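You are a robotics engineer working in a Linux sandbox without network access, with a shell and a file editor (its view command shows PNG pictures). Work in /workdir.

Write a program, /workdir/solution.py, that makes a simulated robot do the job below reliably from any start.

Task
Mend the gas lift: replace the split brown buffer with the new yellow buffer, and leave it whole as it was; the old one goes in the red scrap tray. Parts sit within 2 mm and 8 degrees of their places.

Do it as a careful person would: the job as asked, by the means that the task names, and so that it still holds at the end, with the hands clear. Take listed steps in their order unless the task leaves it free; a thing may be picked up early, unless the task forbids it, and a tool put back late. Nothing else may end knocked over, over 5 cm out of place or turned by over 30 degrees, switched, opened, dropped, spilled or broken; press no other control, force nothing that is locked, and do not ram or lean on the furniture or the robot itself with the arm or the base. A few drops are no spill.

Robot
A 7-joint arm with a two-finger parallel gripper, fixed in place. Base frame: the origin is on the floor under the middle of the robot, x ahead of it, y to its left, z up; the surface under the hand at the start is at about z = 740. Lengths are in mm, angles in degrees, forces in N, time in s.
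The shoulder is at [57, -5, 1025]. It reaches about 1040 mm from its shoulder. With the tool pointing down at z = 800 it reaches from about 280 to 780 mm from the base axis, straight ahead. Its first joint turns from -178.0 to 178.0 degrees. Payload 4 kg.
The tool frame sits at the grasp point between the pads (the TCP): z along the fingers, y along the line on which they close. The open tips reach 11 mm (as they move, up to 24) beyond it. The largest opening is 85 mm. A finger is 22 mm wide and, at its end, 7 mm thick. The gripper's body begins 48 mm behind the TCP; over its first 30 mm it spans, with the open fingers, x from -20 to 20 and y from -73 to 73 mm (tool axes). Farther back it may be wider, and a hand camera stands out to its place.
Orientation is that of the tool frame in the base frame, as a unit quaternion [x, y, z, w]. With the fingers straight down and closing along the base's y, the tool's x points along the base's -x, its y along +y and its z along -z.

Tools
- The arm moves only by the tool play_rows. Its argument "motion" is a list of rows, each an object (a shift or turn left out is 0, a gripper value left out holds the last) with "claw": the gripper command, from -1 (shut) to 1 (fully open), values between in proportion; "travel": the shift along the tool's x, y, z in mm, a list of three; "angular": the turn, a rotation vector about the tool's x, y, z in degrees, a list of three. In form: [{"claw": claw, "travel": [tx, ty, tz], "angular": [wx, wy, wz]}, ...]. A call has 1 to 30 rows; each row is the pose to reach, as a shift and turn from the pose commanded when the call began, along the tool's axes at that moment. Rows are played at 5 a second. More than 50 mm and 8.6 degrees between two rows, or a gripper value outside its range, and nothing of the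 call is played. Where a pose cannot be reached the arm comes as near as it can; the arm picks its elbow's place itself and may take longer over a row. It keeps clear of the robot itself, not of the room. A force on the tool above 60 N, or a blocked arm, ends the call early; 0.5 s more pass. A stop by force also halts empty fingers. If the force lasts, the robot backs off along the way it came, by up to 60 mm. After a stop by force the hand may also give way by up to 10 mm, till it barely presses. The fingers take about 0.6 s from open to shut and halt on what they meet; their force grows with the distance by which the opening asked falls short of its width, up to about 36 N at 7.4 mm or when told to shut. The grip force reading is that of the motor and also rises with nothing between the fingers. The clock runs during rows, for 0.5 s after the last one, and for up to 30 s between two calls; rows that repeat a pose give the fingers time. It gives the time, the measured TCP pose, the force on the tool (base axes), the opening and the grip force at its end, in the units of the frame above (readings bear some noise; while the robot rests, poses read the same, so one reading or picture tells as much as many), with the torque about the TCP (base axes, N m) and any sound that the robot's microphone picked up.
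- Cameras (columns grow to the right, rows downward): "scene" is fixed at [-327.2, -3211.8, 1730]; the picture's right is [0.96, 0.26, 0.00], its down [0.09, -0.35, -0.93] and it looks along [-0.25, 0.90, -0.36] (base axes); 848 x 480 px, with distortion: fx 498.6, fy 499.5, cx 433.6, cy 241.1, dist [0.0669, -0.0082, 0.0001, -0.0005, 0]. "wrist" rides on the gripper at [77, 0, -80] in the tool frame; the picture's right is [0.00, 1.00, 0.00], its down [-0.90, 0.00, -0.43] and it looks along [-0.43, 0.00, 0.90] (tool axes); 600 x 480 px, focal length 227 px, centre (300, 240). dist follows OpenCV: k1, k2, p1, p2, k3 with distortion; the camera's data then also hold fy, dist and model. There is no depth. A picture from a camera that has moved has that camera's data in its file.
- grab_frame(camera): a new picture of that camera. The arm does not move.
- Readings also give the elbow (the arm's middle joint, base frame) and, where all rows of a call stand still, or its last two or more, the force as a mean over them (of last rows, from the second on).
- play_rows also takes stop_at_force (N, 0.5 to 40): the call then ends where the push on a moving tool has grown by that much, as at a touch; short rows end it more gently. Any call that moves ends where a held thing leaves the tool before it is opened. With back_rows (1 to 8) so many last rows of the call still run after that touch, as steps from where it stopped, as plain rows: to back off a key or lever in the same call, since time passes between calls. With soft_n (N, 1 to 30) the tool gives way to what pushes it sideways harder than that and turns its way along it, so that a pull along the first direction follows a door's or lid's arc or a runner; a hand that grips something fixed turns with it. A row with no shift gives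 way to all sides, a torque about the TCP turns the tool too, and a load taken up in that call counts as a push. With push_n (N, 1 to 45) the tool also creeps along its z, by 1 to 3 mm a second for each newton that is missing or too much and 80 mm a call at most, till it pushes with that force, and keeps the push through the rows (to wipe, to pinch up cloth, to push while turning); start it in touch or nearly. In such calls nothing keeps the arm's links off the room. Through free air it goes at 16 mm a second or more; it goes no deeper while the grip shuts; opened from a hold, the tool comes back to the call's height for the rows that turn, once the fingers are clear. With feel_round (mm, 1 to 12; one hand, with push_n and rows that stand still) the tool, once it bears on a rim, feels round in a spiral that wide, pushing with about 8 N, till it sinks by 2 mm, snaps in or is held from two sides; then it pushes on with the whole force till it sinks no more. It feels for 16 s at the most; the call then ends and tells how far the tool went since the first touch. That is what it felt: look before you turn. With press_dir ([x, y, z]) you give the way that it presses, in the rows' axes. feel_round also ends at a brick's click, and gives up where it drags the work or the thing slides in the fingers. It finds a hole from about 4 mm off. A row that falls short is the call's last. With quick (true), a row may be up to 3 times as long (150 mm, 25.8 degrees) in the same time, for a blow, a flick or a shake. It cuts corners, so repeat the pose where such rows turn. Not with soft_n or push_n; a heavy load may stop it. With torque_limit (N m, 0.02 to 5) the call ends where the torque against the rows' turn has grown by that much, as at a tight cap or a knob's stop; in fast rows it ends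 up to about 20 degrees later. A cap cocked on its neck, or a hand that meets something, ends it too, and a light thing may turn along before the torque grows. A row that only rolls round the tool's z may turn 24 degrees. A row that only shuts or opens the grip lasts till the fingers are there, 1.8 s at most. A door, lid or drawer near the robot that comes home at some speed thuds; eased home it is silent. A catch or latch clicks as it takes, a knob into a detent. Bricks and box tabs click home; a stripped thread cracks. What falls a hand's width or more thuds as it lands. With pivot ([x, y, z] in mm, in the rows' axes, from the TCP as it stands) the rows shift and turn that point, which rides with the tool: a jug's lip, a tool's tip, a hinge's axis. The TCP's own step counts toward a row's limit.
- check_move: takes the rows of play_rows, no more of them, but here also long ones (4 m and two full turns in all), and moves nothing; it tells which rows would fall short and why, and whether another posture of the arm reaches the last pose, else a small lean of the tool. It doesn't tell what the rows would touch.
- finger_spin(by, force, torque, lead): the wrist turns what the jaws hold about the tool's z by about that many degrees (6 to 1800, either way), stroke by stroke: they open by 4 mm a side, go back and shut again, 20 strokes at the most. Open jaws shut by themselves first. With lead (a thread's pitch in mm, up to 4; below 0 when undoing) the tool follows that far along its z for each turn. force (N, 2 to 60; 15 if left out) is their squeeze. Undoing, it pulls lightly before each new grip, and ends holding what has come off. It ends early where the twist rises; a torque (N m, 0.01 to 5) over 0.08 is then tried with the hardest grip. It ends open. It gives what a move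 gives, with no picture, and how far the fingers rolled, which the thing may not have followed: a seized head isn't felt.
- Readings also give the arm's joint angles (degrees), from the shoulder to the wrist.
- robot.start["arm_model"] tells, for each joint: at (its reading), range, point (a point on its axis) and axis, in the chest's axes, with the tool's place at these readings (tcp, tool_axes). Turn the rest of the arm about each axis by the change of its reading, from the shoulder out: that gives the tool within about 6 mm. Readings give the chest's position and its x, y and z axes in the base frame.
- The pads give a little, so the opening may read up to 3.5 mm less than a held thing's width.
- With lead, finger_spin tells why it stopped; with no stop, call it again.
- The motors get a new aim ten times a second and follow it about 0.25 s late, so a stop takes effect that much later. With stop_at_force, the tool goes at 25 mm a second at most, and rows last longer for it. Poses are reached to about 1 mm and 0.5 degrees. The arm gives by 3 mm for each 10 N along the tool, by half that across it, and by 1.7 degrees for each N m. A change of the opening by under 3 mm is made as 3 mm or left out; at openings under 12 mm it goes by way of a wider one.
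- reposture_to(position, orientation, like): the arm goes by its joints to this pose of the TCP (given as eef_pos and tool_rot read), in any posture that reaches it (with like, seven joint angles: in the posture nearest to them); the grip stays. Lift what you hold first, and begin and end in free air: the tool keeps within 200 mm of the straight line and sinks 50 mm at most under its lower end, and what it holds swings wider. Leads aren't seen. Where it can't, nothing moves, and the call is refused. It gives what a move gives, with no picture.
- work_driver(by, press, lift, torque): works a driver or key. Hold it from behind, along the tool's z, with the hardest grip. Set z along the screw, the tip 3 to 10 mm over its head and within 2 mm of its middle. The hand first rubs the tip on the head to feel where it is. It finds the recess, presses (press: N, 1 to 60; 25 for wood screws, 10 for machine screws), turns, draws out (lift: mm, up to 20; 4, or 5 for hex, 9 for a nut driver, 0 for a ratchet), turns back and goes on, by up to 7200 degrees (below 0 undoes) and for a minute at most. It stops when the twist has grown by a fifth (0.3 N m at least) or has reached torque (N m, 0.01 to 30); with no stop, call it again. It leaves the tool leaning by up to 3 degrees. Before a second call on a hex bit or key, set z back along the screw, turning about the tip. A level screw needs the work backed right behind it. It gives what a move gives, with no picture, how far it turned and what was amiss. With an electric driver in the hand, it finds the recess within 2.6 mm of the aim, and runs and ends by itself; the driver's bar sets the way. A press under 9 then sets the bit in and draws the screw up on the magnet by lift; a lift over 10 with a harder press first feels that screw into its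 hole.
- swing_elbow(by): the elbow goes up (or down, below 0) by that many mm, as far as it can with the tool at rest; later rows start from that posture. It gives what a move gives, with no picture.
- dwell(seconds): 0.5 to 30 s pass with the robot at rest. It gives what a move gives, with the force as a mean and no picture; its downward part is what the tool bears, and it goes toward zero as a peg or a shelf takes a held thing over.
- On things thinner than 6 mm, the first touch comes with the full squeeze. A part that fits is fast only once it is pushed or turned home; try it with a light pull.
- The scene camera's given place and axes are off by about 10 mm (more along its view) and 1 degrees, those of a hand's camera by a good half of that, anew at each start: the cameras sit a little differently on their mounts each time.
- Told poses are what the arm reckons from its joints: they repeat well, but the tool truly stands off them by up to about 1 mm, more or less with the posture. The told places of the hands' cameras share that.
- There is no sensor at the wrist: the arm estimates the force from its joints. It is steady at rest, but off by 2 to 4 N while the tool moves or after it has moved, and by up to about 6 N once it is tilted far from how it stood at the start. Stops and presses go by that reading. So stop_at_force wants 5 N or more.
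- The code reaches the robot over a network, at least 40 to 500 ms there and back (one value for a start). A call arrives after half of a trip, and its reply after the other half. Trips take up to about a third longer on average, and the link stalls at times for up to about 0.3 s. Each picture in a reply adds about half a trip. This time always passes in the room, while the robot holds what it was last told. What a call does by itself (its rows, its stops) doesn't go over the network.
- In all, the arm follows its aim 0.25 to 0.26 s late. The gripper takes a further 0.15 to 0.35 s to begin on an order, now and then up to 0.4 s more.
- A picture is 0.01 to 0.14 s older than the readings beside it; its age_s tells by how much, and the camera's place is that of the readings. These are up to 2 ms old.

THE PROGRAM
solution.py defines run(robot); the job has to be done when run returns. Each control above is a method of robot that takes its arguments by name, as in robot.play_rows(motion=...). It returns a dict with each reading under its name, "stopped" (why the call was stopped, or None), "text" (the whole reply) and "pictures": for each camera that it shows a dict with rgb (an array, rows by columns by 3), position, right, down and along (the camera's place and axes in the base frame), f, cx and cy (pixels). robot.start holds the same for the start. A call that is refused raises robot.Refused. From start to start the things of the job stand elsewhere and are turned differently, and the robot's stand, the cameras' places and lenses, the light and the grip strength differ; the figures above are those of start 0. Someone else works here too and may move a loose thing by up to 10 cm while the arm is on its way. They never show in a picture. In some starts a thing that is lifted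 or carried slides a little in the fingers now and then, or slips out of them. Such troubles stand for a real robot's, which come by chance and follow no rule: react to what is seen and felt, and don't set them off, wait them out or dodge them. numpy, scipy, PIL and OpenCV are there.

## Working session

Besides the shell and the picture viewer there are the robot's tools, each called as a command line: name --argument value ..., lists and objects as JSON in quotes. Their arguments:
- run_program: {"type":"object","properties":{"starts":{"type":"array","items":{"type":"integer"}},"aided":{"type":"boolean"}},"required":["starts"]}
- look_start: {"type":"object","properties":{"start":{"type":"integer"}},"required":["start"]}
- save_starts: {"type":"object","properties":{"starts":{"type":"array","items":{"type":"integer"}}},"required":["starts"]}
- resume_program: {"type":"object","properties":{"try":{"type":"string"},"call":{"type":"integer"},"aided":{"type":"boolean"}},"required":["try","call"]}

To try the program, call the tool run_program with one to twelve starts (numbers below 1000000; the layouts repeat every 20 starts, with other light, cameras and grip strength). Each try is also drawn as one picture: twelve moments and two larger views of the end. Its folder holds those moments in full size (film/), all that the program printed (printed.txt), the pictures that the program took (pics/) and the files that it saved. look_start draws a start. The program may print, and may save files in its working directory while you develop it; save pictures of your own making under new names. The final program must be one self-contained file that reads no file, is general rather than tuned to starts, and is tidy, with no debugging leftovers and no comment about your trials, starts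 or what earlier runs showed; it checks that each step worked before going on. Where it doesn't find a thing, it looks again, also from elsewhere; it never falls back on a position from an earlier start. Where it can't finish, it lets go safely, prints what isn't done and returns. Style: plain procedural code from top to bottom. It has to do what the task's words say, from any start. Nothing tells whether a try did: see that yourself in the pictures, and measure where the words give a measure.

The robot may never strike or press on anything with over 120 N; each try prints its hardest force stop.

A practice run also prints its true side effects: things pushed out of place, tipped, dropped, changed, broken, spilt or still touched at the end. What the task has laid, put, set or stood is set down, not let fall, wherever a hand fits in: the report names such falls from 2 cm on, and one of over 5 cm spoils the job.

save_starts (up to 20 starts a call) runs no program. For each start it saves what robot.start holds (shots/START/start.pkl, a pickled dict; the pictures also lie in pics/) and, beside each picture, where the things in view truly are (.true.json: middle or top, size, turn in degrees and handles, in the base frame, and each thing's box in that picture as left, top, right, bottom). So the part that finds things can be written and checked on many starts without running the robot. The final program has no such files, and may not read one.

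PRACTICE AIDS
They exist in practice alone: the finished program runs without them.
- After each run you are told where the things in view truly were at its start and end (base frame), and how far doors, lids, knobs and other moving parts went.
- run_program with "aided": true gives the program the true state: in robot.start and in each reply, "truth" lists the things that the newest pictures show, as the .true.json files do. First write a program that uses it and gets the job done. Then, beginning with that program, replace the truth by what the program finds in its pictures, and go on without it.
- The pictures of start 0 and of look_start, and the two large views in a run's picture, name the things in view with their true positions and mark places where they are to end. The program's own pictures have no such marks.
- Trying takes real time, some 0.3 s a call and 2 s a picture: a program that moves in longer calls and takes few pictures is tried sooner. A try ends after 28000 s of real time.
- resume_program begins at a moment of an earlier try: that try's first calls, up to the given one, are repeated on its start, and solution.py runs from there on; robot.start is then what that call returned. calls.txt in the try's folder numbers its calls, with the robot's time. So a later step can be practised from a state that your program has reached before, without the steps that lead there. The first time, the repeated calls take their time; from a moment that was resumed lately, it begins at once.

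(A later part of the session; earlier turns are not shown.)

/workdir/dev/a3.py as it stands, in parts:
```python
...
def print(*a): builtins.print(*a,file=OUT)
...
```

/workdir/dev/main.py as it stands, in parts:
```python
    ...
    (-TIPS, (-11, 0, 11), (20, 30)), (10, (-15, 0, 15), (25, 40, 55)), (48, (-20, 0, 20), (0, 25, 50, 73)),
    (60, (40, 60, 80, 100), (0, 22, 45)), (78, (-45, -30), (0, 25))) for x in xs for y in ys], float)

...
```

```bash
cd /workdir; sed -n 700,1050p dev/main.py; cat dev/wrap.py; cat dev/summ.py
```

```text
    move()
    set_down(TABLE)
    move(z=CRUISE)


def thread(aim, tip, seat, floor, force):
    """Lowers the held part over a pin to its seat, or the fingertips to the floor, and lets it go.

    aim(view) gives the pin's place.
    """
    name = state['held']
    height = THINGS[name]['height']
    for nudge in ((0, 0), (0, 0), (0, 1), (0, -1), (1, 0), (-1, 0), (0, 2), (0, -2)):
        for _ in range(6):
            view = look()
            pose = held_pose(view)
            error = np.append(aim(view)[:2] + nudge, tip + 5 + height) - pose[:3]
            if np.hypot(*error[:2]) < .5 and abs(error[2]) < 3:
                break
            move(state['tcp'] + error, state['tcp'][2] + error[2], pace=5, force=10)
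        above = view['tcp'][2]
        lowest = max(above - (pose[2] - height - seat) - 1, floor + TIPS + 1.5)
        if above - lowest < 40 or not move(z=lowest + 20, pace=5, force=force):
            move(z=lowest, pace=2, force=force)
        # A part that has slid down in the fingers is seated while the hand is still higher.
        if state['tcp'][2] < lowest + 4.5 or held_pose(look())[2] - height < seat + 3:
            return release()
        move(z=above + 5, pace=10)
    if name in PILES:
        raise Unfinished('the bearing discs do not go on')
    park(state['tcp'])      # gripped afresh, it may sit straighter
    raise Setback(f'{called(name)} does not go on')


def thread_on_lift(force, floor=TUBE_SEAT):
    carry(state['lift'])
    thread(lambda view: state['lift'], PIN_TIP, THINGS[state['held']]['seat'], floor, force)


def peg_place(peg):
    return posed([0, PEGS[peg], 0], state['at']['board'])


def come_over_peg(peg, low):
    return come_over('board', lambda pose: (peg_place(peg), low, HOME_YAW))


def thread_on_peg(peg, seat):
    def aim(view):
        recognise(view, 'board')
        return peg_place(peg)

    come_over_peg(peg, PEG_TIP + max(16 + hang(), 85))
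    thread(aim, PEG_TIP, seat, BOARD_TOP, 6)


def pile_on_lift():
    state['on lift'], pose = pile_at(look_at_lift(BEARING), state['lift'], BEARING_SEAT, .5, state['on lift'])
    return state['on lift'], pose


def pile_on_peg(peg, view):
    state['on pegs'][peg], pose = pile_at(view, peg_place(peg), PEG_SEAT, 2, state['on pegs'][peg])
    return state['on pegs'][peg], pose


def park_pile():
    """Puts the held discs on a free peg."""
    if all(state['on pegs']):
        raise Unfinished('no peg is free')
    peg = state['on pegs'].index(())
    discs = state['held']
    thread_on_peg(peg, PEG_SEAT)
    state['on pegs'][peg] = discs
    move(z=PEG_SEAT + 55)
    if not pile_on_peg(peg, look())[0]:
        raise Setback('the discs are not on their peg')


# ---------------------------------------------------------------- the steps of the job

def find_lift(views):
    """The cap on the lift is the blue thing that is seen at the same place from two lookouts."""
    seen = [(k, pose) for k, view in enumerate(views)
            for pose, match in sightings(view, 'cap', CAP_SEAT + THINGS['cap']['height']) if match > .45]
    groups = [[(k, other) for k, other in seen if gap(pose, other) < 12] for _, pose in seen]
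    group = max(groups, key=len, default=[])
    return [(views[k], pose) for k, pose in group] if len({k for k, _ in group}) > 1 else []


def calibrate(shots):
    """Finds how the camera sits on the hand, from views of the cap. Tells whether they agree."""
    outlines = THINGS['cap']['outlines']
    views, poses = zip(*shots)
    values = np.concatenate([state['mount'], np.mean(poses, axis=0)[:2], [0]])
    for _ in range(3):
        seen = [edges_near(view, outlines, pose, 2.5) for view, pose in zip(views, poses)]

        def residuals(values):
            cap = upright(values[6:8], poses[0][2])
            misfits = [(misfit(view, edges, cap, values) + values[8]) * edges[3] for view, edges in zip(views, seen)]
            return np.concatenate(misfits + [values[:3] / 5, values[3:6] * 2])

        result = least_squares(residuals, values, loss='soft_l1', f_scale=.6)
        values = result.x
        state['mount'] = values[:6]
        poses = [upright(values[6:8], poses[0][2])] * len(views)
    # The TCP's readings are a fixed vector in the camera's axes from its place, and a small level shift.
    terms = np.vstack([np.hstack([view['axes'], np.eye(3)[:, :2]]) for view in views])
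    spans = np.concatenate([view['tcp'] - view['place'] for view in views])
    state['tcp from camera'] = np.linalg.lstsq(terms, spans, rcond=None)[0][:3]
    state['lift'] = fit(views[-1], outlines, poses[0], [1, 1, 0, 0, 0, 0])[0][:2]
    return np.median(abs(result.fun)) < .5


def survey():
    start = np.append(LOOKOUTS[0], HIGH)
    state['axes'] = attitude(start, HOME_YAW)
    reply = state['robot'].reposture_to(position=start.tolist(), like=[-7, 30, 0, 65, 0, 85, 97],
                                        orientation=Rotation.from_matrix(state['axes']).as_quat().tolist())
    state['tcp'], state['yaw'] = np.array(reply['eef_pos'], float), HOME_YAW
    state.pop('tcp from camera', None)
    views, shots = [], []
    for xy in LOOKOUTS + MORE_LOOKOUTS:
        move(xy, HIGH, opening=85)
        views.append(look())
        if len(views) >= len(LOOKOUTS):
            shots = find_lift(views)
            if shots:
                break
    else:
        raise Unfinished('the lift is nowhere to be seen')
    cap = shots[0][1]
    for shift, rise, yaw in (((0, -110), 25, -90), ((-20, 0), -10, -30), ((35, -30), -10, -115),
                             ((0, 0), -10, -205), ((-50, -20), 35, -150), ((0, 0), -15, -90)):
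        travel(cap[:2] + shift, CRUISE + rise, yaw)
        views.append(look())
        near = [pose for pose, match in sightings(views[-1], 'cap', cap[2]) if gap(pose, cap) < 35]
        if not near:
            raise Setback('the cap is not where it seemed to be')
        shots.append((views[-1], near[0]))
    if not calibrate(shots):
        raise Setback('the views of the cap do not agree')
    for view in views:
        note_table(view)
    for name in ('cap', 'tube', 'old buffer'):
        state['at'][name] = seated_pose(name)
    for name in ('board', 'tray', 'new buffer'):
        if not any(recognise(view, name) for view in views):
            search_for(name)


def pull_cap():
    """Tells whether the gripped cap has come off. If not, it is let go."""
    goal = state['tcp'][2] + 26
    move(z=goal, pace=3, force=40)
    if state['tcp'][2] > goal - 10:
        return True
    release()
    state['at']['cap'] = seated_pose('cap')
    move(z=CRUISE)
    return False


def take_cap_off():
    if fetch('cap') and not pull_cap():
        # A stretched arm has little strength to spare. Gripping aslant brings its weight nearer the shoulder.
        cap = seated_pose('cap')
        bearing = np.degrees(np.arctan2(cap[1], cap[0]))
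        offset = turn([0, 0, bearing]) @ (-9, 0, 0)
        state['tilt'] = turn([0, 45, 0])
        move(cap[:3] + offset, CRUISE, bearing - 180)
        move(cap[:3] + offset, CRUISE - 15)
        take('cap', cap, offset)
        if not pull_cap():
            raise Setback('the cap does not come off')
    park(state['lift'])


def ease_tube_up():
    """Raises the gripped tube by about 10 mm, also if it slides in the fingers."""
    seated, rise = seated_pose('tube'), 0
    for _ in range(3):
        move(z=state['tcp'][2] + 10 - rise, pace=2)
        rises = grid([0], np.arange(-1, 1.1, .5), np.arange(0, 14, .5))
        pose = best_shift(look(), THINGS['tube']['outlines'][:1], seated, rises)
        state['grasp'], rise = state['axes'].T @ (pose[:3] - state['tcp']), pose[2] - seated[2]
        if rise > 6:
            return


def take_tube_off():
    """Grease holds the top washer in the tube until that is let go, so the tube is stood over a peg."""
    if fetch('tube'):
        # The other discs cling as well at first: they are given time to drop back while the pin still guides them.
        ease_tube_up()
        state['robot'].dwell(seconds=10)
    thread_on_peg(0, BOARD_TOP)
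    state['at']['tube'] = upright(peg_place(0), BOARD_TOP + THINGS['tube']['height'])
    state['on pegs'][0] = BEARING[2:]
    state['robot'].dwell(seconds=1)


def park_tube():
    fetch('tube')
    park(peg_place(0))


def take_bearing_off():
    for _ in range(4):
        discs, pose = pile_on_lift()
        if not discs:
            return
        take(discs, pose)
        state['on lift'] = ()
        move(z=PIN_TIP + 5 + hang(), pace=8)
        park_pile()
    raise Unfinished('the bearing does not come off')


def scrap_old_buffer():
    if fetch('old buffer'):
        move(z=PIN_TIP + 16 + hang(), pace=12)

    def plan(tray):
        tcp = np.append(tray[:2], TRAY_FLOOR + hang())
        yaw = clear_yaw(tcp)
        tcp[:2] -= TIPS * attitude(tcp, yaw)[:2, 2]
        return tcp, tray[2] + 50 + hang(), yaw

    come_over('tray', plan)
    move(plan(state['at']['tray'])[0])
    set_down(TRAY_FLOOR)
    move(z=TRAY_FLOOR + 110)
    view = look()
    middles = [on_plane(view, pixels.mean(0), TRAY_FLOOR + 12) for pixels in patches(view, 'old buffer')]
    if not any(covers(state['at']['tray'], THINGS['tray']['size'], middle, -12) for middle in middles):
        raise Setback('the old buffer is not in the tray')


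def put_on_lift(name, force):
    if is_seated(name):
        return
    fetch(name)
    thread_on_lift(force)
    state['at'][name] = seated_pose(name)
    if not is_seated(name):
        raise Setback(f'{called(name)} is not seated')


def fit_new_buffer():
    put_on_lift('new buffer', 10)


def fetch_discs(wanted):
    """Grips the first of the wanted discs, or the first few: from a peg, else from where one has fallen."""
    for peg in reversed(range(len(PEGS))):
        if state['on pegs'][peg]:
            pile, pose = pile_on_peg(peg, come_over_peg(peg, PEG_SEAT + 55))
            if pile and pile == wanted[:len(pile)]:
                take(pile, pose)
                move(z=PEG_TIP + 5 + hang(), pace=8)
                return pile
    fetch(wanted[0])
    return wanted[:1]


def put_bearing_back():
    for _ in range(8):
        discs, _ = pile_on_lift()
        if discs == BEARING:
            return
        if discs == BEARING[:len(discs)]:
            pile = fetch_discs(BEARING[len(discs):])
            thread_on_lift(6, BEARING_SEAT + THINGS[discs]['height'] if discs else BEARING_SEAT - 20)
            state['on lift'] = discs + pile
        else:
            take_bearing_off()
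    raise Unfinished('the bearing does not go together')


def put_tube_back():
    put_on_lift('tube', 10)


def put_cap_back():
    put_on_lift('cap', 8)


def press_cap_home():
    """Presses on the cap with the shut fingertips until it snaps."""
    top = CAP_SEAT + THINGS['cap']['height']
    travel(state['lift'], CRUISE, opening=0)
    look()
    move(state['lift'], top + TIPS + 8)
    move(z=top + TIPS - 6, pace=2, force=8)
    reply = play([{'claw': -1}] * 12, state['axes'], push_n=45)
    move(z=CRUISE + 10)
    if 'snap' not in reply['text']:
        raise Setback('the cap did not snap home')
    if not is_seated('cap'):
        raise Setback('the cap is not seated')


def back_off():
    """Opens the empty hand and lifts it clear."""
    state['tilt'] = np.eye(3)
    set_fingers(min(max(state['width'] + 15, 45), 85))
    move(z=max(CRUISE, state['tcp'][2]))


def persist(step):
    for _ in range(8):
        try:
            return step()
        except Setback as setback:
            reason = str(setback)
            back_off()
    raise Unfinished(reason)


def let_go_safely():
    try:
        if state['held']:
            park(state['tcp'])
        back_off()
    except (Setback, Unfinished, state['robot'].Refused) as trouble:
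        print(f'Could not get clear: {trouble}.')


def run(robot):
    state.clear()
    state.update({'robot': robot, 'mount': np.zeros(6), 'bare': np.zeros(CELLS.shape[:2], bool), 'at': {},
                  'bumps': [], 'held': None, 'tilt': np.eye(3), 'on lift': BEARING[:2], 'on pegs': [()] * len(PEGS)})
    steps = [survey, take_cap_off, take_tube_off, park_tube, take_bearing_off, scrap_old_buffer,
             fit_new_buffer, put_bearing_back, put_tube_back, put_cap_back, press_cap_home]
    for done, step in enumerate(steps):
        try:
            persist(step)
        except (Unfinished, robot.Refused) as trouble:
            let_go_safely()
            left = ', '.join(step.__name__.replace('_', ' ') for step in steps[done:])
            print(f'Stopped because {trouble}. Not done: {left}.')
            return
    move(z=HIGH, opening=85)
    print('The gas lift has its new buffer and is whole again; the old buffer is in the scrap tray.')


# ======== development logging
import io as _io, pickle as _pk, traceback as _tb, sys as _sys, time as _time
_L={}
def _p(*a): print(*a,file=_L['out'])
def _r(v): return np.round(np.asarray(v,float),2).tolist() if v is not None else None
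def _who():
    f=_sys._getframe(2); n=[]
    while f is not None and len(n)<6:
        if not f.f_code.co_name.startswith(('_','<')) and f.f_code.co_name not in('play','persist','run','look') and f.f_globals is globals(): n.append(f.f_code.co_name)
        f=f.f_back
    return '/'.join(n[::-1])
def _who_all():
    f=_sys._getframe(2); n=[]
    while f is not None:
        if f.f_globals is globals() and not f.f_code.co_name.startswith(('_','<')) and f.f_code.co_name not in('persist','run'): n.append(f.f_code.co_name)
        f=f.f_back
    return '/'.join(n[::-1])
_DROPS=[]
_LAST=None
class _Robot:
    def __init__(s,r): s.r=r; s.start=r.start; s.Refused=r.Refused
    def __getattr__(s,k):
        def call(**kw):
            if k=='play_rows' and _L['drop'] and state['held'] and _L['drop'][0] in _who_all() and len(kw['motion'])>=5 and len(kw)==1 and np.hypot(*kw['motion'][-1]['travel'][:2])>40:
                rows=kw['motion']; n=int(len(rows)*_L['rng'].uniform(.3,.9)); op=(state['width']+12)/42.5-1; _L['drop']=None
                rows=[dict(q,claw=op) if i>=n-2 else q for i,q in enumerate(rows[:n+2])]
                rows+=[rows[-1]]*2+[dict(rows[-1],claw=-1)]*6; kw['motion']=rows[:30]; _p('TEST DROP',state['held']); print('TEST DROP',state['held'],_who_all()[:60])
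            r=getattr(s.r,k)(**kw)
            if k=='grab_frame':
                pic=dict(r['pictures']['wrist']); pic['rgb']=cv2.imencode('.jpg',pic['rgb'],[cv2.IMWRITE_JPEG_QUALITY,98,cv2.IMWRITE_JPEG_SAMPLING_FACTOR,cv2.IMWRITE_JPEG_SAMPLING_FACTOR_444])[1]
                st={a:(b.copy() if hasattr(b,'copy') else b) for a,b in state.items() if a not in('robot','bare')}
                _L['log'].append(dict(tag=_who(),pic=pic,state=st,truth=r.get('truth'))); _p('PIC',len(_L['log'])-1,_who())
            elif k!='check_move':
                ex={a:b for a,b in r.items() if a=='heard' or 'reach' in a}
                _p(' ',_who(),r['t'],r['eef_pos'],'F',r['wrist_force'],'w',r['gripper_width'],'g',r['grip_force'],(r['stopped'] or '')[:60],ex or '')
            return r
        return call
def _trace(name,fmt):
    f=globals()[name]
    def _g(*a,**k):
        r=f(*a,**k); _p('   >',name,fmt(a,r)); return r
    globals()[name]=_g
_fit0=fit
def fit(*a,**k):
    r=_fit0(*a,**k); _L['q'].append(round(float(r[1]),2)); return r
def _q():
    q=_L['q'][-8:]; _L['q']=[]; return q
_trace('on_lift',lambda a,r:(a[1],True if r else None,_q()))
_trace('recognise',lambda a,r:(a[1],r,_r(state['at'].get(a[1])),_q()))
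_trace('pile_at',lambda a,r:(r[0],None if r[1] is None else _r(r[1][:2]-a[1][:2]),_q()))
_trace('held_pose',lambda a,r:(state['held'],_r(r[:3]),'grasp',_r(state['axes']@state['grasp']),_q()))
_trace('take',lambda a,r:(a[0],'grasp',_r(state['axes']@state['grasp']),'vs',_r(a[1][:3]-state['tcp']),_q()))
_trace('calibrate',lambda a,r:(r,len(a[0]),_r(state['mount']),_r(state['lift']),_r(state['tcp from camera']),_q()))
_trace('free_spot',lambda a,r:_r(r))
_trace('clear_yaw',lambda a,r:(_r(a[0]),r))
def _init(s,*a):
    Exception.__init__(s,*a); _p('!!',type(s).__name__,*a); print('!!',type(s).__name__,*a)
Setback.__init__=_init; Unfinished.__init__=_init
_run=run
def run(robot):
    _L.update(out=_io.StringIO(),log=[],q=[]); t=_time.process_time()
    _L['rng']=np.random.default_rng(int(robot.start['pictures']['wrist']['rgb'].sum())); _L['drop']=[_DROPS[_L['rng'].integers(len(_DROPS))]] if _DROPS else None
    if _LAST:
        def _stop(): raise Unfinished('test ends')
        globals()[_LAST]=_stop
    try: _run(_Robot(robot))
    except Exception: print(_tb.format_exc()[-1500:]); _p(_tb.format_exc())
    _p('cpu',_time.process_time()-t)
    _L['log'][-1]['bare']=state['bare']
    _pk.dump(_L['log'],open('log.pkl','wb')); open('log.txt','w').write(_L['out'].getvalue())
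"""summary of dev logs: python summ.py runs/020*"""
import sys,re,ast,collections,numpy as np
for d in sys.argv[1:]:
    try: L=open(d+'/log.txt').read().split('\n')
    except Exception: continue
    out=collections.defaultdict(list); ev=[]; tag=''; g=0; lastg={}
    for l in L:
        if l.startswith('PIC'): tag=l
        elif l.startswith('!!') or 'Error' in l: ev.append(tag+' '+l)
        elif l.startswith('   >'):
            m=re.match(r'   > (\w+) (.*)',l); n=m[1]
            try: v=eval(m[2],{'np':np})
            except Exception: continue
            if n=='on_lift':
                out['L '+v[0][:3]].append(v[2][-1])
                if v[1] is None: ev.append(f'{tag} on_lift {v}')
            if n=='recognise':
                if v[1]: out['R '+str(v[0])[:3]].append(max(v[3]))
                elif 'survey' not in tag: ev.append(f'{tag} not recognised {v}')
            if n=='take': lastg=v[2]; out['T '+str(v[0])[:4]].append(v[5][-1])
            if n=='held_pose':
                out['H '+str(v[0])[:4]].append(max(v[4]))
                if np.linalg.norm(np.subtract(v[3],lastg))>1.5: ev.append(f'{tag} slide {v[0]} {np.round(np.subtract(v[3],lastg),1)} {v[4]}')
                lastg=v[3]
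            if n=='pile_at': out['piles'].append(''.join(x[0] for x in v[0]) or '-')
            if n=='calibrate': out['cal'].append(v[3])
        elif l.startswith('  '):
            if 'stopped' in l and 'set_down' not in l and 'press' not in l: ev.append(tag.split()[1]+' '+l.strip()[:150])
            if 'heard' in l: out['heard'].append(re.search(r"'heard': '([^']*)",l)[1])
            m=re.search(r' g ([\d.]+)',l)
            if m: g=max(g,float(m[1]))
    print(d.split('/')[-1],'grip',g,' '.join(out.pop('piles',[])),out.pop('heard',[]),out.pop('cal',[]),'|',' '.join(f'{k}:{min(v)}' for k,v in sorted(out.items()) if min(v)<.6))
    for e in ev[:14]: print('     ',e[:230])
```

```bash
cd /workdir; python - <<'E'
s=open('dev/main.py').read()
s=s.replace("(78, (-45, -30), (0, 25)))","(78, (-56, -30), (0, 20)))")
open('dev/main.py','w').write(s)
E
cat dev/main.py dev/wrap.py > solution.py; python -c "import ast;ast.parse(open('solution.py').read())"; ls runs | tail -30; awk 'length>120' dev/main.py
```

```text
034_start2024
034_start4226
035_start2024
036_start2024
037_start303
037_start304
037_start305
037_start306
037_start309
037_start315
037_start318
037_start324
037_start326
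037_start344
037_start346
037_start364
038_start50016
038_start50117
038_start50218
038_start50319
038_start50400
038_start50501
038_start50602
038_start50703
038_start50804
038_start50905
038_start51006
038_start51107
039_start107
040_start107
```

run_program --starts '[51107,60004,60106,60211,60313,60415,60517,60619,60700,60802,60908,61009]' --aided true

```text
start 51107: the program ran to its end; ended at 446 s after 259 calls; force stops 0; side effects: none; picture: runs/041_start51107/film.png
truly, at the start (base frame, mm): yellow buffer middle [405.0, 73.0, 751.0], turned -37.0 degrees; outer tube middle [556.0, 150.0, 852.0], turned -90.0 degrees; retaining cap middle [556.0, 150.0, 920.0], turned -90.0 degrees; scrap top [604.0, -99.0, 744.0], turned -160.0 degrees
truly, at the end (base frame, mm): outer tube middle [557.0, 150.0, 852.0], turned -90.0 degrees; retaining cap middle [556.0, 150.0, 920.0], turned -90.0 degrees; split brown buffer middle [605.0, -99.0, 755.0], turned -75.0 degrees; scrap top [604.0, -99.0, 744.0], turned -160.0 degrees; parking board middle [526.0, 370.0, 759.0], turned -90.0 degrees; red scrap tray middle [604.0, -99.0, 757.0], turned -160.0 degrees; leaflet middle [798.0, 403.0, 873.0], turned -76.0 degrees
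The gas lift has its new buffer and is whole again; the old buffer is in the scrap tray.

start 60004: the program ran to its end; ended at 567 s after 263 calls; force stops 0; side effects: none; picture: runs/041_start60004/film.png
truly, at the start (base frame, mm): yellow buffer middle [683.0, -45.0, 751.0], turned -165.0 degrees; outer tube middle [706.0, 50.0, 852.0], turned -90.0 degrees; retaining cap middle [706.0, 50.0, 920.0], turned -90.0 degrees; scrap top [917.0, -81.0, 744.0], turned -75.0 degrees
truly, at the end (base frame, mm): outer tube middle [706.0, 50.0, 852.0], turned -90.0 degrees; retaining cap middle [706.0, 50.0, 920.0], turned -5.0 degrees; split brown buffer middle [918.0, -80.0, 755.0], turned 174.0 degrees; scrap top [918.0, -82.0, 744.0], turned -75.0 degrees; parking board middle [676.0, 270.0, 759.0], turned -90.0 degrees; red scrap tray middle [918.0, -82.0, 757.0], turned -75.0 degrees
The gas lift has its new buffer and is whole again; the old buffer is in the scrap tray.

start 60106: the program ran to its end; ended at 391 s after 251 calls; force stops 0; side effects: none; picture: runs/041_start60106/film.png
truly, at the start (base frame, mm): yellow buffer middle [664.0, 7.0, 751.0], turned 73.0 degrees; outer tube middle [656.0, 150.0, 852.0], turned -90.0 degrees; retaining cap middle [656.0, 150.0, 920.0], turned -90.0 degrees; scrap top [611.0, -151.0, 744.0], turned 15.0 degrees
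truly, at the end (base frame, mm): outer tube middle [656.0, 151.0, 852.0], turned -90.0 degrees; retaining cap middle [656.0, 150.0, 920.0], turned -90.0 degrees; split brown buffer middle [612.0, -152.0, 755.0], turned -80.0 degrees; scrap top [611.0, -151.0, 744.0], turned 15.0 degrees; parking board middle [626.0, 370.0, 759.0], turned -90.0 degrees; red scrap tray middle [611.0, -151.0, 757.0], turned 15.0 degrees; leaflet middle [933.0, 398.0, 873.0], turned -83.0 degrees
The gas lift has its new buffer and is whole again; the old buffer is in the scrap tray.

start 60211: the program ran to its end; ended at 444 s after 270 calls; force stops 0; side effects: none; picture: runs/041_start60211/film.png
truly, at the start (base frame, mm): yellow buffer middle [647.0, -72.0, 751.0], turned 121.0 degrees; outer tube middle [556.0, 150.0, 852.0], turned -90.0 degrees; retaining cap middle [556.0, 150.0, 920.0], turned -90.0 degrees; scrap top [429.0, -10.0, 744.0], turned -124.0 degrees; red scrap tray middle [429.0, -10.0, 757.0], turned -124.0 degrees
truly, at the end (base frame, mm): outer tube middle [556.0, 150.0, 852.0], turned -90.0 degrees; retaining cap middle [556.0, 150.0, 920.0], turned -90.0 degrees; split brown buffer middle [431.0, -11.0, 755.0], turned -40.0 degrees; scrap top [429.0, -10.0, 744.0], turned -124.0 degrees; red scrap tray middle [429.0, -10.0, 757.0], turned -124.0 degrees; parking board middle [526.0, 370.0, 759.0], turned -90.0 degrees; leaflet middle [835.0, 381.0, 873.0], turned -95.0 degrees
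The gas lift has its new buffer and is whole again; the old buffer is in the scrap tray.

start 60313: the program ran to its end; ended at 444 s after 276 calls; force stops 0; side effects: none; picture: runs/041_start60313/film.png
truly, at the start (base frame, mm): yellow buffer middle [434.0, -72.0, 751.0], turned 158.0 degrees; outer tube middle [556.0, 0.0, 852.0], turned -90.0 degrees; retaining cap middle [556.0, 0.0, 920.0], turned -90.0 degrees; scrap top [655.0, -147.0, 744.0], turned -101.0 degrees; parking board middle [526.0, 220.0, 759.0], turned -90.0 degrees; red scrap tray middle [655.0, -147.0, 757.0], turned -101.0 degrees
truly, at the end (base frame, mm): outer tube middle [556.0, 0.0, 852.0], turned -90.0 degrees; retaining cap middle [556.0, 0.0, 920.0], turned -90.0 degrees; split brown buffer middle [657.0, -148.0, 755.0], turned 175.0 degrees; scrap top [655.0, -147.0, 744.0], turned -101.0 degrees; red scrap tray middle [655.0, -147.0, 757.0], turned -101.0 degrees; parking board middle [526.0, 220.0, 759.0], turned -90.0 degrees; leaflet middle [839.0, 243.0, 873.0], turned -102.0 degrees
The gas lift has its new buffer and is whole again; the old buffer is in the scrap tray.

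start 60415: the program ran to its end; ended at 443 s after 259 calls; force stops 0; side effects: none; picture: runs/041_start60415/film.png
truly, at the start (base frame, mm): outer tube middle [656.0, 100.0, 852.0], turned -90.0 degrees; scrap top [789.0, -36.0, 744.0], turned 141.0 degrees
truly, at the end (base frame, mm): outer tube middle [656.0, 101.0, 852.0], turned -90.0 degrees; retaining cap middle [656.0, 100.0, 920.0], turned -90.0 degrees; split brown buffer middle [788.0, -38.0, 755.0], turned -125.0 degrees; scrap top [789.0, -36.0, 744.0], turned 141.0 degrees; red scrap tray middle [789.0, -36.0, 757.0], turned 141.0 degrees; parking board middle [626.0, 320.0, 759.0], turned -90.0 degrees
The gas lift has its new buffer and is whole again; the old buffer is in the scrap tray.

start 60517: the program ran to its end; ended at 429 s after 280 calls; force stops 0; side effects: none; picture: runs/041_start60517/film.png
truly, at the start (base frame, mm): yellow buffer middle [697.0, -70.0, 751.0], turned 121.0 degrees; outer tube middle [606.0, 100.0, 852.0], turned -90.0 degrees; retaining cap middle [606.0, 100.0, 920.0], turned -90.0 degrees; scrap top [571.0, -84.0, 744.0], turned 66.0 degrees
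truly, at the end (base frame, mm): outer tube middle [606.0, 101.0, 852.0], turned -90.0 degrees; retaining cap middle [606.0, 100.0, 920.0], turned -90.0 degrees; split brown buffer middle [568.0, -83.0, 755.0], turned -18.0 degrees; scrap top [571.0, -84.0, 744.0], turned 66.0 degrees; red scrap tray middle [571.0, -84.0, 757.0], turned 66.0 degrees; parking board middle [576.0, 320.0, 759.0], turned -90.0 degrees
The gas lift has its new buffer and is whole again; the old buffer is in the scrap tray.

start 60619: the program ran to its end; ended at 447 s after 259 calls; force stops 0; side effects: none; picture: runs/041_start60619/film.png
truly, at the start (base frame, mm): yellow buffer middle [571.0, -123.0, 751.0], turned 177.0 degrees; outer tube middle [556.0, 150.0, 852.0], turned -90.0 degrees; retaining cap middle [556.0, 150.0, 920.0], turned -90.0 degrees; scrap top [726.0, 1.0, 744.0], turned -130.0 degrees
truly, at the end (base frame, mm): outer tube middle [556.0, 150.0, 852.0], turned -90.0 degrees; retaining cap middle [556.0, 150.0, 920.0], turned -90.0 degrees; split brown buffer middle [727.0, 1.0, 755.0], turned -45.0 degrees; scrap top [726.0, 1.0, 744.0], turned -130.0 degrees; red scrap tray middle [726.0, 1.0, 757.0], turned -130.0 degrees; parking board middle [526.0, 370.0, 759.0], turned -90.0 degrees; leaflet middle [733.0, 436.0, 873.0], turned -93.0 degrees
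The gas lift has its new buffer and is whole again; the old buffer is in the scrap tray.

start 60700: the program ran to its end; ended at 427 s after 259 calls; force stops 0; side effects: none; picture: runs/041_start60700/film.png
truly, at the start (base frame, mm): yellow buffer middle [665.0, -78.0, 751.0], turned 49.0 degrees; outer tube middle [556.0, 50.0, 852.0], turned -90.0 degrees; retaining cap middle [556.0, 50.0, 920.0], turned -90.0 degrees; scrap top [647.0, -198.0, 744.0], turned 33.0 degrees; red scrap tray middle [647.0, -198.0, 757.0], turned 33.0 degrees
truly, at the end (base frame, mm): outer tube middle [556.0, 51.0, 852.0], turned -90.0 degrees; retaining cap middle [556.0, 50.0, 920.0], turned -90.0 degrees; split brown buffer middle [646.0, -199.0, 755.0], turned -65.0 degrees; scrap top [647.0, -198.0, 744.0], turned 33.0 degrees; parking board middle [526.0, 270.0, 759.0], turned -90.0 degrees; red scrap tray middle [647.0, -198.0, 757.0], turned 33.0 degrees
The gas lift has its new buffer and is whole again; the old buffer is in the scrap tray.

start 60802: the program ran to its end; ended at 397 s after 269 calls; force stops 0; side effects: none; picture: runs/041_start60802/film.png
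truly, at the start (base frame, mm): yellow buffer middle [546.0, -99.0, 751.0], turned 130.0 degrees; outer tube middle [606.0, 50.0, 852.0], turned -90.0 degrees; retaining cap middle [606.0, 50.0, 920.0], turned -90.0 degrees
truly, at the end (base frame, mm): outer tube middle [605.0, 50.0, 852.0], turned -90.0 degrees; retaining cap middle [606.0, 50.0, 920.0], turned -90.0 degrees; split brown buffer middle [699.0, -82.0, 755.0], turned -160.0 degrees; scrap top [697.0, -83.0, 744.0], turned -78.0 degrees; red scrap tray middle [697.0, -83.0, 757.0], turned -78.0 degrees; parking board middle [576.0, 270.0, 759.0], turned -90.0 degrees; leaflet middle [857.0, 235.0, 873.0], turned -106.0 degrees
The gas lift has its new buffer and is whole again; the old buffer is in the scrap tray.

start 60908: the program ran to its end; ended at 446 s after 253 calls; force stops 0; side effects: none; picture: runs/041_start60908/film.png
truly, at the start (base frame, mm): yellow buffer middle [656.0, -64.0, 751.0], turned 80.0 degrees; outer tube middle [556.0, 100.0, 852.0], turned -90.0 degrees; retaining cap middle [556.0, 100.0, 920.0], turned -90.0 degrees; scrap top [469.0, -98.0, 744.0], turned 112.0 degrees; parking board middle [526.0, 320.0, 759.0], turned -90.0 degrees
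truly, at the end (base frame, mm): outer tube middle [556.0, 101.0, 852.0], turned -90.0 degrees; retaining cap middle [556.0, 100.0, 920.0], turned -90.0 degrees; split brown buffer middle [468.0, -99.0, 755.0], turned -150.0 degrees; scrap top [469.0, -98.0, 744.0], turned 112.0 degrees; red scrap tray middle [469.0, -98.0, 757.0], turned 112.0 degrees; parking board middle [526.0, 320.0, 759.0], turned -90.0 degrees; leaflet middle [819.0, 368.0, 873.0], turned -73.0 degrees
The gas lift has its new buffer and is whole again; the old buffer is in the scrap tray.

start 61009: the program ran to its end; ended at 390 s after 271 calls; force stops 0; side effects: none; picture: runs/041_start61009/film.png
truly, at the start (base frame, mm): yellow buffer middle [700.0, 29.0, 751.0], turned -25.0 degrees; outer tube middle [606.0, 150.0, 852.0], turned -90.0 degrees; retaining cap middle [606.0, 150.0, 920.0], turned -90.0 degrees; scrap top [454.0, 40.0, 744.0], turned -33.0 degrees; red scrap tray middle [454.0, 40.0, 757.0], turned -33.0 degrees; parking board middle [576.0, 370.0, 759.0], turned -90.0 degrees
truly, at the end (base frame, mm): outer tube middle [606.0, 149.0, 852.0], turned -87.0 degrees; retaining cap middle [606.0, 150.0, 920.0], turned -90.0 degrees; split brown buffer middle [457.0, 43.0, 755.0], turned -115.0 degrees; scrap top [454.0, 40.0, 744.0], turned -33.0 degrees; red scrap tray middle [454.0, 40.0, 757.0], turned -33.0 degrees; parking board middle [576.0, 370.0, 759.0], turned -90.0 degrees
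The gas lift has its new buffer and is whole again; the old buffer is in the scrap tray.
```

```bash
cd /workdir/dev; python summ.py ../runs/041_* 2>&1 | cut -c1-260
```

```text
041_start51107 grip 41.5 wc wc - - wc wc - w wcw ['pop', 'thud', 'snap'] [[555.42, 148.27]] | L tub:0.51 R boa:0.5 T old :0.47 T tube:0.37
      PIC 18 take_tube_off/thread_on_peg/thread slide tube [ 0.3 -1.4 -0.9] [0.61]
041_start60004 grip 38.5 wc wc - - wc wc - w wcw ['pop', 'thud', 'snap'] [[707.65, 50.09]] | H tube:0.56 L tub:0.5 R boa:0.51 R tra:0.57 T old :0.47 T tube:0.44
041_start60106 grip 23.7 wc wc - - wc wc - w wcw ['pop', 'thud', 'snap'] [[657.0, 149.21]] | H cap:0.55 L tub:0.46 R boa:0.49 T cap:0.56 T old :0.46 T tube:0.43
041_start60211 grip 38.4 wc wc - - wc wc - w wcw ['pop', 'thud', 'snap'] [[556.1, 151.36]] | L tub:0.48 R boa:0.44 R tra:0.59 T ('wa:0.57 T old :0.35 T tube:0.42
041_start60313 grip 31.2 wc wc - - wc wc - w wcw ['pop', 'thud', 'snap'] [[556.62, 0.33]] | H cap:0.57 L tub:0.53 R boa:0.52 T cap:0.57 T old :0.45 T tube:0.46
041_start60415 grip 30.5 wc wc - - wc wc - w wcw ['pop', 'thud', 'snap'] [[654.31, 100.71]] | L tub:0.52 R boa:0.43 R tra:0.53 T old :0.49 T tube:0.44
041_start60517 grip 25.4 wc wc - - wc wc - w wcw ['pop', 'thud', 'snap'] [[606.24, 100.41]] | L tub:0.49 R boa:0.52 T old :0.4 T tube:0.38
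041_start60619 grip 41.6 wc wc - - wc wc - w wcw ['pop', 'thud', 'snap'] [[555.51, 149.26]] | L tub:0.55 R boa:0.47 T old :0.48 T tube:0.43
041_start60700 grip 44.4 wc wc - - wc wc - w wcw ['pop', 'thud', 'snap'] [[555.21, 50.22]] | L tub:0.45 R boa:0.53 T old :0.51 T tube:0.44
041_start60802 grip 33.4 wc wc - - wc wc - w wcw ['pop', 'thud', 'snap'] [[606.29, 51.24]] | L tub:0.51 R boa:0.42 T old :0.36 T tube:0.39
      PIC 18 take_tube_off/thread_on_peg/thread slide tube [ 0.2 -1.2 -1.3] [0.63]
041_start60908 grip 33.8 wc wc - - wc wc - w wcw ['pop', 'snap'] [[557.39, 98.84]] | H cap:0.56 L tub:0.49 R boa:0.44 R tra:0.59 T cap:0.48 T old :0.42 T tube:0.4
041_start61009 grip 32.5 wc wc - - wc wc - w wcw ['pop', 'thud', 'snap'] [[604.94, 149.2]] | L tub:0.47 R boa:0.51 R tra:0.47 T old :0.49 T tube:0.42
      PIC 67 put_tube_back/put_on_lift/thread_on_lift/thread slide tube [ 0.1  0.8 -2. ] [0.27, 0.76]
```

View /workdir/runs/041_start51107/film.png

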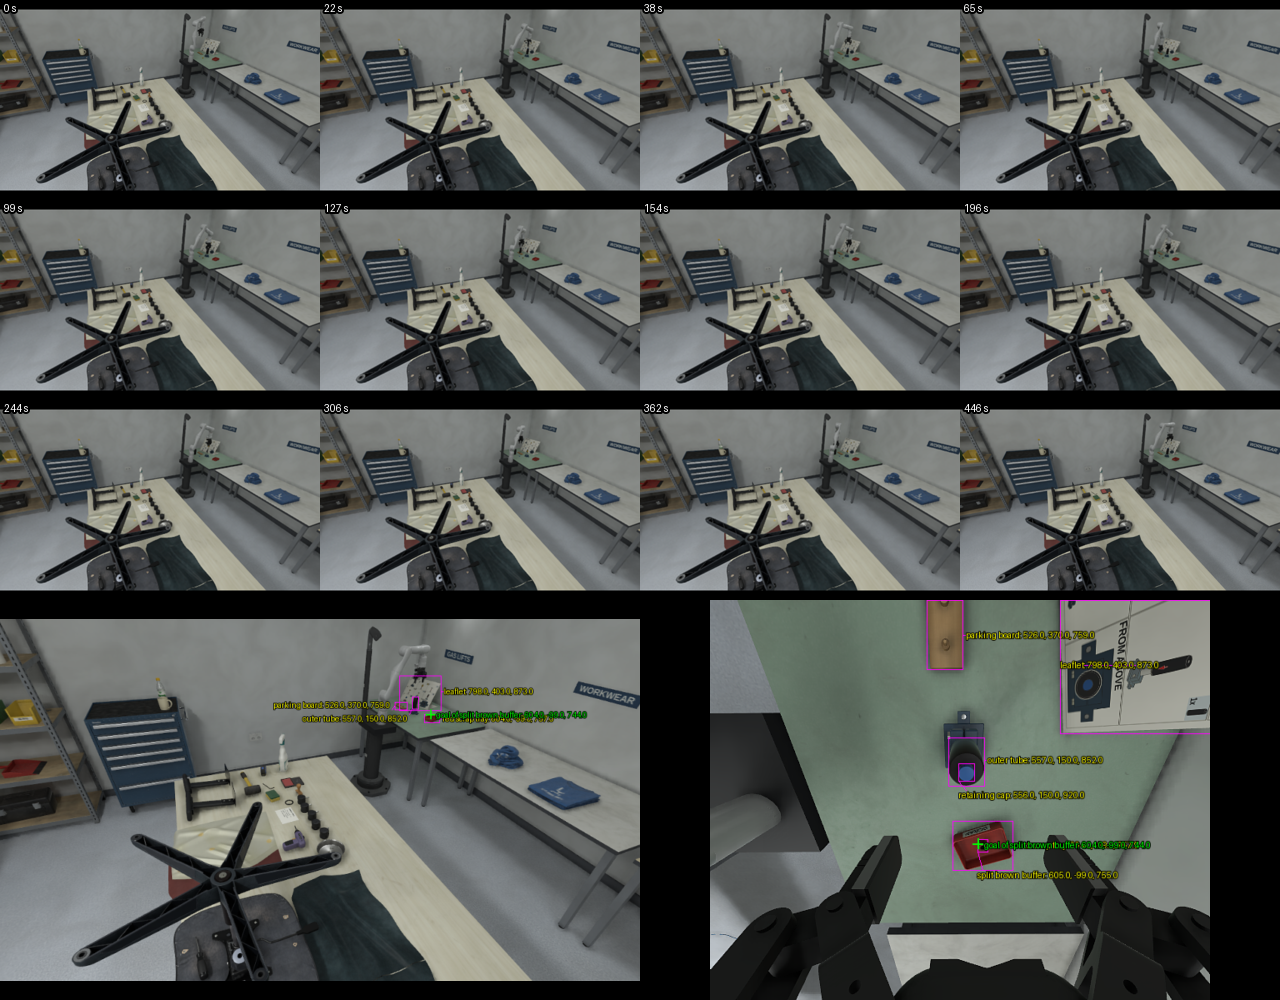

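```bash
cd /workdir; cp dev/main.py dev/main_v2.py; cp dev/main.py solution.py; python -m pyflakes solution.py 2>&1 | head; python - <<'E'
import ast,re
s=open('/workdir/solution.py').read()
t=ast.parse(s)
names=[n.name for n in t.body if isinstance(n,(ast.FunctionDef,ast.ClassDef))]
for n in t.body:
    if isinstance(n,ast.Assign):
        for x in ast.walk(n.targets[0]):
            if isinstance(x,ast.Name): names.append(x.id)
print([n for n in names if len(re.findall(r'\b'+n+r'\b',s))<2])
print('truth' in s, 'open(' in s)
E
```

```text
python3.13: No module named pyflakes
[]
False False
```

run_program --starts '[70001,70103,70205,70310,70412,70514,70616,70718,70804,70906,71007,71115]'

```text
start 70001: the program ran to its end; ended at 398 s after 282 calls; force stops 0; side effects: none; picture: runs/042_start70001/film.png
truly, at the start (base frame, mm): yellow buffer middle [604.0, 15.0, 751.0], turned 170.0 degrees; outer tube middle [556.0, 150.0, 852.0], turned -90.0 degrees; retaining cap middle [556.0, 150.0, 920.0], turned -90.0 degrees; scrap top [595.0, -125.0, 744.0], turned -60.0 degrees; parking board middle [526.0, 370.0, 759.0], turned -90.0 degrees
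truly, at the end (base frame, mm): outer tube middle [556.0, 150.0, 852.0], turned -90.0 degrees; retaining cap middle [556.0, 150.0, 920.0], turned -90.0 degrees; split brown buffer middle [598.0, -124.0, 755.0], turned -145.0 degrees; scrap top [595.0, -125.0, 744.0], turned -60.0 degrees; leaflet middle [782.0, 301.0, 873.0], turned -94.0 degrees; parking board middle [526.0, 370.0, 759.0], turned -90.0 degrees; red scrap tray middle [595.0, -125.0, 757.0], turned -60.0 degrees
The gas lift has its new buffer and is whole again; the old buffer is in the scrap tray.

start 70103: the program ran to its end; ended at 402 s after 289 calls; force stops 0; side effects: none; picture: runs/042_start70103/film.png
truly, at the start (base frame, mm): yellow buffer middle [688.0, 191.0, 751.0], turned 122.0 degrees; outer tube middle [606.0, 150.0, 852.0], turned -90.0 degrees; retaining cap middle [606.0, 150.0, 920.0], turned -90.0 degrees; scrap top [726.0, 6.0, 744.0], turned -80.0 degrees
truly, at the end (base frame, mm): outer tube middle [606.0, 149.0, 852.0], turned -95.0 degrees; retaining cap middle [606.0, 150.0, 920.0], turned -90.0 degrees; split brown buffer middle [730.0, 6.0, 755.0], turned -165.0 degrees; scrap top [726.0, 6.0, 744.0], turned -80.0 degrees; red scrap tray middle [726.0, 6.0, 757.0], turned -80.0 degrees; parking board middle [576.0, 370.0, 759.0], turned -90.0 degrees
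The gas lift has its new buffer and is whole again; the old buffer is in the scrap tray.

start 70205: the program ran to its end; ended at 428 s after 261 calls; force stops 0; side effects: none; picture: runs/042_start70205/film.png
truly, at the start (base frame, mm): yellow buffer middle [546.0, 140.0, 751.0], turned -22.0 degrees; outer tube middle [656.0, 100.0, 852.0], turned -90.0 degrees; scrap top [707.0, -37.0, 744.0], turned 10.0 degrees
truly, at the end (base frame, mm): outer tube middle [656.0, 99.0, 852.0], turned -125.0 degrees; retaining cap middle [656.0, 100.0, 920.0], turned -90.0 degrees; split brown buffer middle [707.0, -38.0, 755.0], turned -85.0 degrees; scrap top [707.0, -37.0, 744.0], turned 10.0 degrees; red scrap tray middle [707.0, -37.0, 757.0], turned 10.0 degrees; parking board middle [626.0, 320.0, 759.0], turned -90.0 degrees; leaflet middle [831.0, 369.0, 873.0], turned -106.0 degrees
The gas lift has its new buffer and is whole again; the old buffer is in the scrap tray.

start 70310: the program ran to its end; ended at 393 s after 259 calls; force stops 0; side effects: none; picture: runs/042_start70310/film.png
truly, at the start (base frame, mm): yellow buffer middle [646.0, -157.0, 751.0], turned -10.0 degrees; outer tube middle [606.0, 50.0, 852.0], turned -90.0 degrees
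truly, at the end (base frame, mm): outer tube middle [605.0, 50.0, 852.0], turned -130.0 degrees; retaining cap middle [606.0, 50.0, 920.0], turned -90.0 degrees; split brown buffer middle [763.0, -102.0, 755.0], turned -30.0 degrees; scrap top [763.0, -102.0, 744.0], turned -113.0 degrees; red scrap tray middle [763.0, -102.0, 757.0], turned -113.0 degrees; leaflet middle [768.0, 306.0, 873.0], turned -88.0 degrees; parking board middle [576.0, 270.0, 759.0], turned -90.0 degrees
The gas lift has its new buffer and is whole again; the old buffer is in the scrap tray.

start 70412: the program ran to its end; ended at 434 s after 260 calls; force stops 0; side effects: none; picture: runs/042_start70412/film.png
truly, at the start (base frame, mm): yellow buffer middle [436.0, -110.0, 751.0], turned -142.0 degrees; outer tube middle [556.0, 0.0, 852.0], turned -90.0 degrees; retaining cap middle [556.0, 0.0, 920.0], turned -90.0 degrees; scrap top [605.0, -158.0, 744.0], turned 106.0 degrees; parking board middle [526.0, 220.0, 759.0], turned -90.0 degrees
truly, at the end (base frame, mm): outer tube middle [556.0, 0.0, 852.0], turned -90.0 degrees; retaining cap middle [556.0, 0.0, 920.0], turned -90.0 degrees; split brown buffer middle [605.0, -157.0, 755.0], turned -160.0 degrees; scrap top [605.0, -158.0, 744.0], turned 106.0 degrees; red scrap tray middle [605.0, -158.0, 757.0], turned 106.0 degrees; leaflet middle [795.0, 172.0, 873.0], turned -91.0 degrees; parking board middle [526.0, 220.0, 759.0], turned -90.0 degrees
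The gas lift has its new buffer and is whole again; the old buffer is in the scrap tray.

start 70514: the program ran to its end; ended at 450 s after 264 calls; force stops 0; side effects: none; picture: runs/042_start70514/film.png
truly, at the start (base frame, mm): yellow buffer middle [505.0, -30.0, 751.0], turned 83.0 degrees; outer tube middle [606.0, 150.0, 852.0], turned -90.0 degrees; retaining cap middle [606.0, 150.0, 920.0], turned -90.0 degrees; scrap top [732.0, -73.0, 744.0], turned -120.0 degrees
truly, at the end (base frame, mm): outer tube middle [606.0, 150.0, 852.0], turned -90.0 degrees; retaining cap middle [606.0, 150.0, 920.0], turned -90.0 degrees; split brown buffer middle [733.0, -74.0, 755.0], turned -35.0 degrees; scrap top [732.0, -73.0, 744.0], turned -120.0 degrees; parking board middle [576.0, 370.0, 759.0], turned -90.0 degrees; red scrap tray middle [732.0, -73.0, 757.0], turned -120.0 degrees; leaflet middle [845.0, 414.0, 873.0], turned -110.0 degrees
The gas lift has its new buffer and is whole again; the old buffer is in the scrap tray.

start 70616: the program ran to its end; ended at 358 s after 246 calls; force stops 0; side effects: none; picture: runs/042_start70616/film.png
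truly, at the start (base frame, mm): yellow buffer middle [682.0, 17.0, 751.0], turned 65.0 degrees; outer tube middle [556.0, 150.0, 852.0], turned -90.0 degrees; retaining cap middle [556.0, 150.0, 920.0], turned -90.0 degrees; scrap top [539.0, -132.0, 744.0], turned -62.0 degrees; parking board middle [526.0, 370.0, 759.0], turned -90.0 degrees
truly, at the end (base frame, mm): yellow buffer middle [556.0, 150.0, 861.0], turned 105.0 degrees; bearing washer middle [556.0, 150.0, 901.0], turned -90.0 degrees; ball cage middle [556.0, 150.0, 904.0], turned -90.0 degrees; bearing washer middle [556.0, 150.0, 908.0], turned -86.0 degrees; outer tube middle [293.0, 727.0, 765.0], turned 125.0 degrees; retaining cap middle [401.0, 160.0, 747.0], turned -90.0 degrees; split brown buffer middle [541.0, -132.0, 755.0], turned -145.0 degrees; scrap top [539.0, -132.0, 744.0], turned -62.0 degrees; red scrap tray middle [539.0, -132.0, 757.0], turned -62.0 degrees; leaflet middle [773.0, 399.0, 873.0], turned -83.0 degrees
Stopped because the tube is nowhere to be seen. Not done: put tube back, put cap back, press cap home.

start 70718: the program ran to its end; ended at 440 s after 269 calls; force stops 0; side effects: none; picture: runs/042_start70718/film.png
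truly, at the start (base frame, mm): yellow buffer middle [560.0, -109.0, 751.0], turned 54.0 degrees; outer tube middle [656.0, 100.0, 852.0], turned -90.0 degrees; retaining cap middle [656.0, 100.0, 920.0], turned -90.0 degrees; scrap top [701.0, -93.0, 744.0], turned 59.0 degrees
truly, at the end (base frame, mm): outer tube middle [656.0, 100.0, 852.0], turned -90.0 degrees; retaining cap middle [656.0, 100.0, 920.0], turned -10.0 degrees; split brown buffer middle [698.0, -91.0, 755.0], turned -35.0 degrees; scrap top [701.0, -93.0, 744.0], turned 59.0 degrees; red scrap tray middle [701.0, -93.0, 757.0], turned 59.0 degrees; parking board middle [626.0, 320.0, 759.0], turned -90.0 degrees; leaflet middle [873.0, 380.0, 873.0], turned -70.0 degrees
The gas lift has its new buffer and is whole again; the old buffer is in the scrap tray.

start 70804: the program ran to its end; ended at 449 s after 282 calls; force stops 0; side effects: none; picture: runs/042_start70804/film.png
truly, at the start (base frame, mm): yellow buffer middle [683.0, -45.0, 751.0], turned -165.0 degrees; outer tube middle [706.0, 50.0, 852.0], turned -90.0 degrees; scrap top [917.0, -81.0, 744.0], turned -75.0 degrees
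truly, at the end (base frame, mm): outer tube middle [706.0, 51.0, 852.0], turned -90.0 degrees; retaining cap middle [706.0, 50.0, 920.0], turned -5.0 degrees; split brown buffer middle [919.0, -80.0, 755.0], turned 177.0 degrees; scrap top [918.0, -81.0, 744.0], turned -75.0 degrees; parking board middle [676.0, 270.0, 759.0], turned -90.0 degrees; red scrap tray middle [918.0, -81.0, 757.0], turned -75.0 degrees
The gas lift has its new buffer and is whole again; the old buffer is in the scrap tray.

start 70906: the program ran to its end; ended at 393 s after 259 calls; force stops 0; side effects: none; picture: runs/042_start70906/film.png
truly, at the start (base frame, mm): yellow buffer middle [664.0, 7.0, 751.0], turned 73.0 degrees; outer tube middle [656.0, 150.0, 852.0], turned -90.0 degrees; retaining cap middle [656.0, 150.0, 920.0], turned -90.0 degrees; scrap top [611.0, -151.0, 744.0], turned 15.0 degrees
truly, at the end (base frame, mm): outer tube middle [656.0, 150.0, 852.0], turned -90.0 degrees; retaining cap middle [656.0, 150.0, 920.0], turned -90.0 degrees; split brown buffer middle [612.0, -151.0, 755.0], turned -80.0 degrees; scrap top [611.0, -151.0, 744.0], turned 15.0 degrees; parking board middle [626.0, 370.0, 759.0], turned -90.0 degrees; leaflet middle [933.0, 398.0, 873.0], turned -83.0 degrees; red scrap tray middle [611.0, -151.0, 757.0], turned 15.0 degrees
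The gas lift has its new buffer and is whole again; the old buffer is in the scrap tray.

start 71007: the program ran to its end; ended at 451 s after 253 calls; force stops 0; side effects: none; picture: runs/042_start71007/film.png
truly, at the start (base frame, mm): yellow buffer middle [405.0, 73.0, 751.0], turned -37.0 degrees; outer tube middle [556.0, 150.0, 852.0], turned -90.0 degrees; retaining cap middle [556.0, 150.0, 920.0], turned -90.0 degrees; scrap top [604.0, -99.0, 744.0], turned -160.0 degrees
truly, at the end (base frame, mm): outer tube middle [556.0, 150.0, 852.0], turned -90.0 degrees; retaining cap middle [556.0, 150.0, 920.0], turned -77.0 degrees; split brown buffer middle [604.0, -101.0, 755.0], turned -75.0 degrees; scrap top [604.0, -99.0, 744.0], turned -160.0 degrees; parking board middle [526.0, 370.0, 759.0], turned -90.0 degrees; red scrap tray middle [604.0, -99.0, 757.0], turned -160.0 degrees; leaflet middle [798.0, 403.0, 873.0], turned -76.0 degrees
The gas lift has its new buffer and is whole again; the old buffer is in the scrap tray.

start 71115: the program ran to its end; ended at 396 s after 280 calls; force stops 0; side effects: none; picture: runs/042_start71115/film.png
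truly, at the start (base frame, mm): outer tube middle [656.0, 100.0, 852.0], turned -90.0 degrees; retaining cap middle [656.0, 100.0, 920.0], turned -90.0 degrees; scrap top [789.0, -36.0, 744.0], turned 141.0 degrees
truly, at the end (base frame, mm): outer tube middle [656.0, 101.0, 852.0], turned -90.0 degrees; retaining cap middle [656.0, 100.0, 920.0], turned -90.0 degrees; split brown buffer middle [789.0, -36.0, 755.0], turned -125.0 degrees; scrap top [789.0, -36.0, 744.0], turned 141.0 degrees; red scrap tray middle [789.0, -36.0, 757.0], turned 141.0 degrees; parking board middle [626.0, 320.0, 759.0], turned -90.0 degrees
The gas lift has its new buffer and is whole again; the old buffer is in the scrap tray.
```

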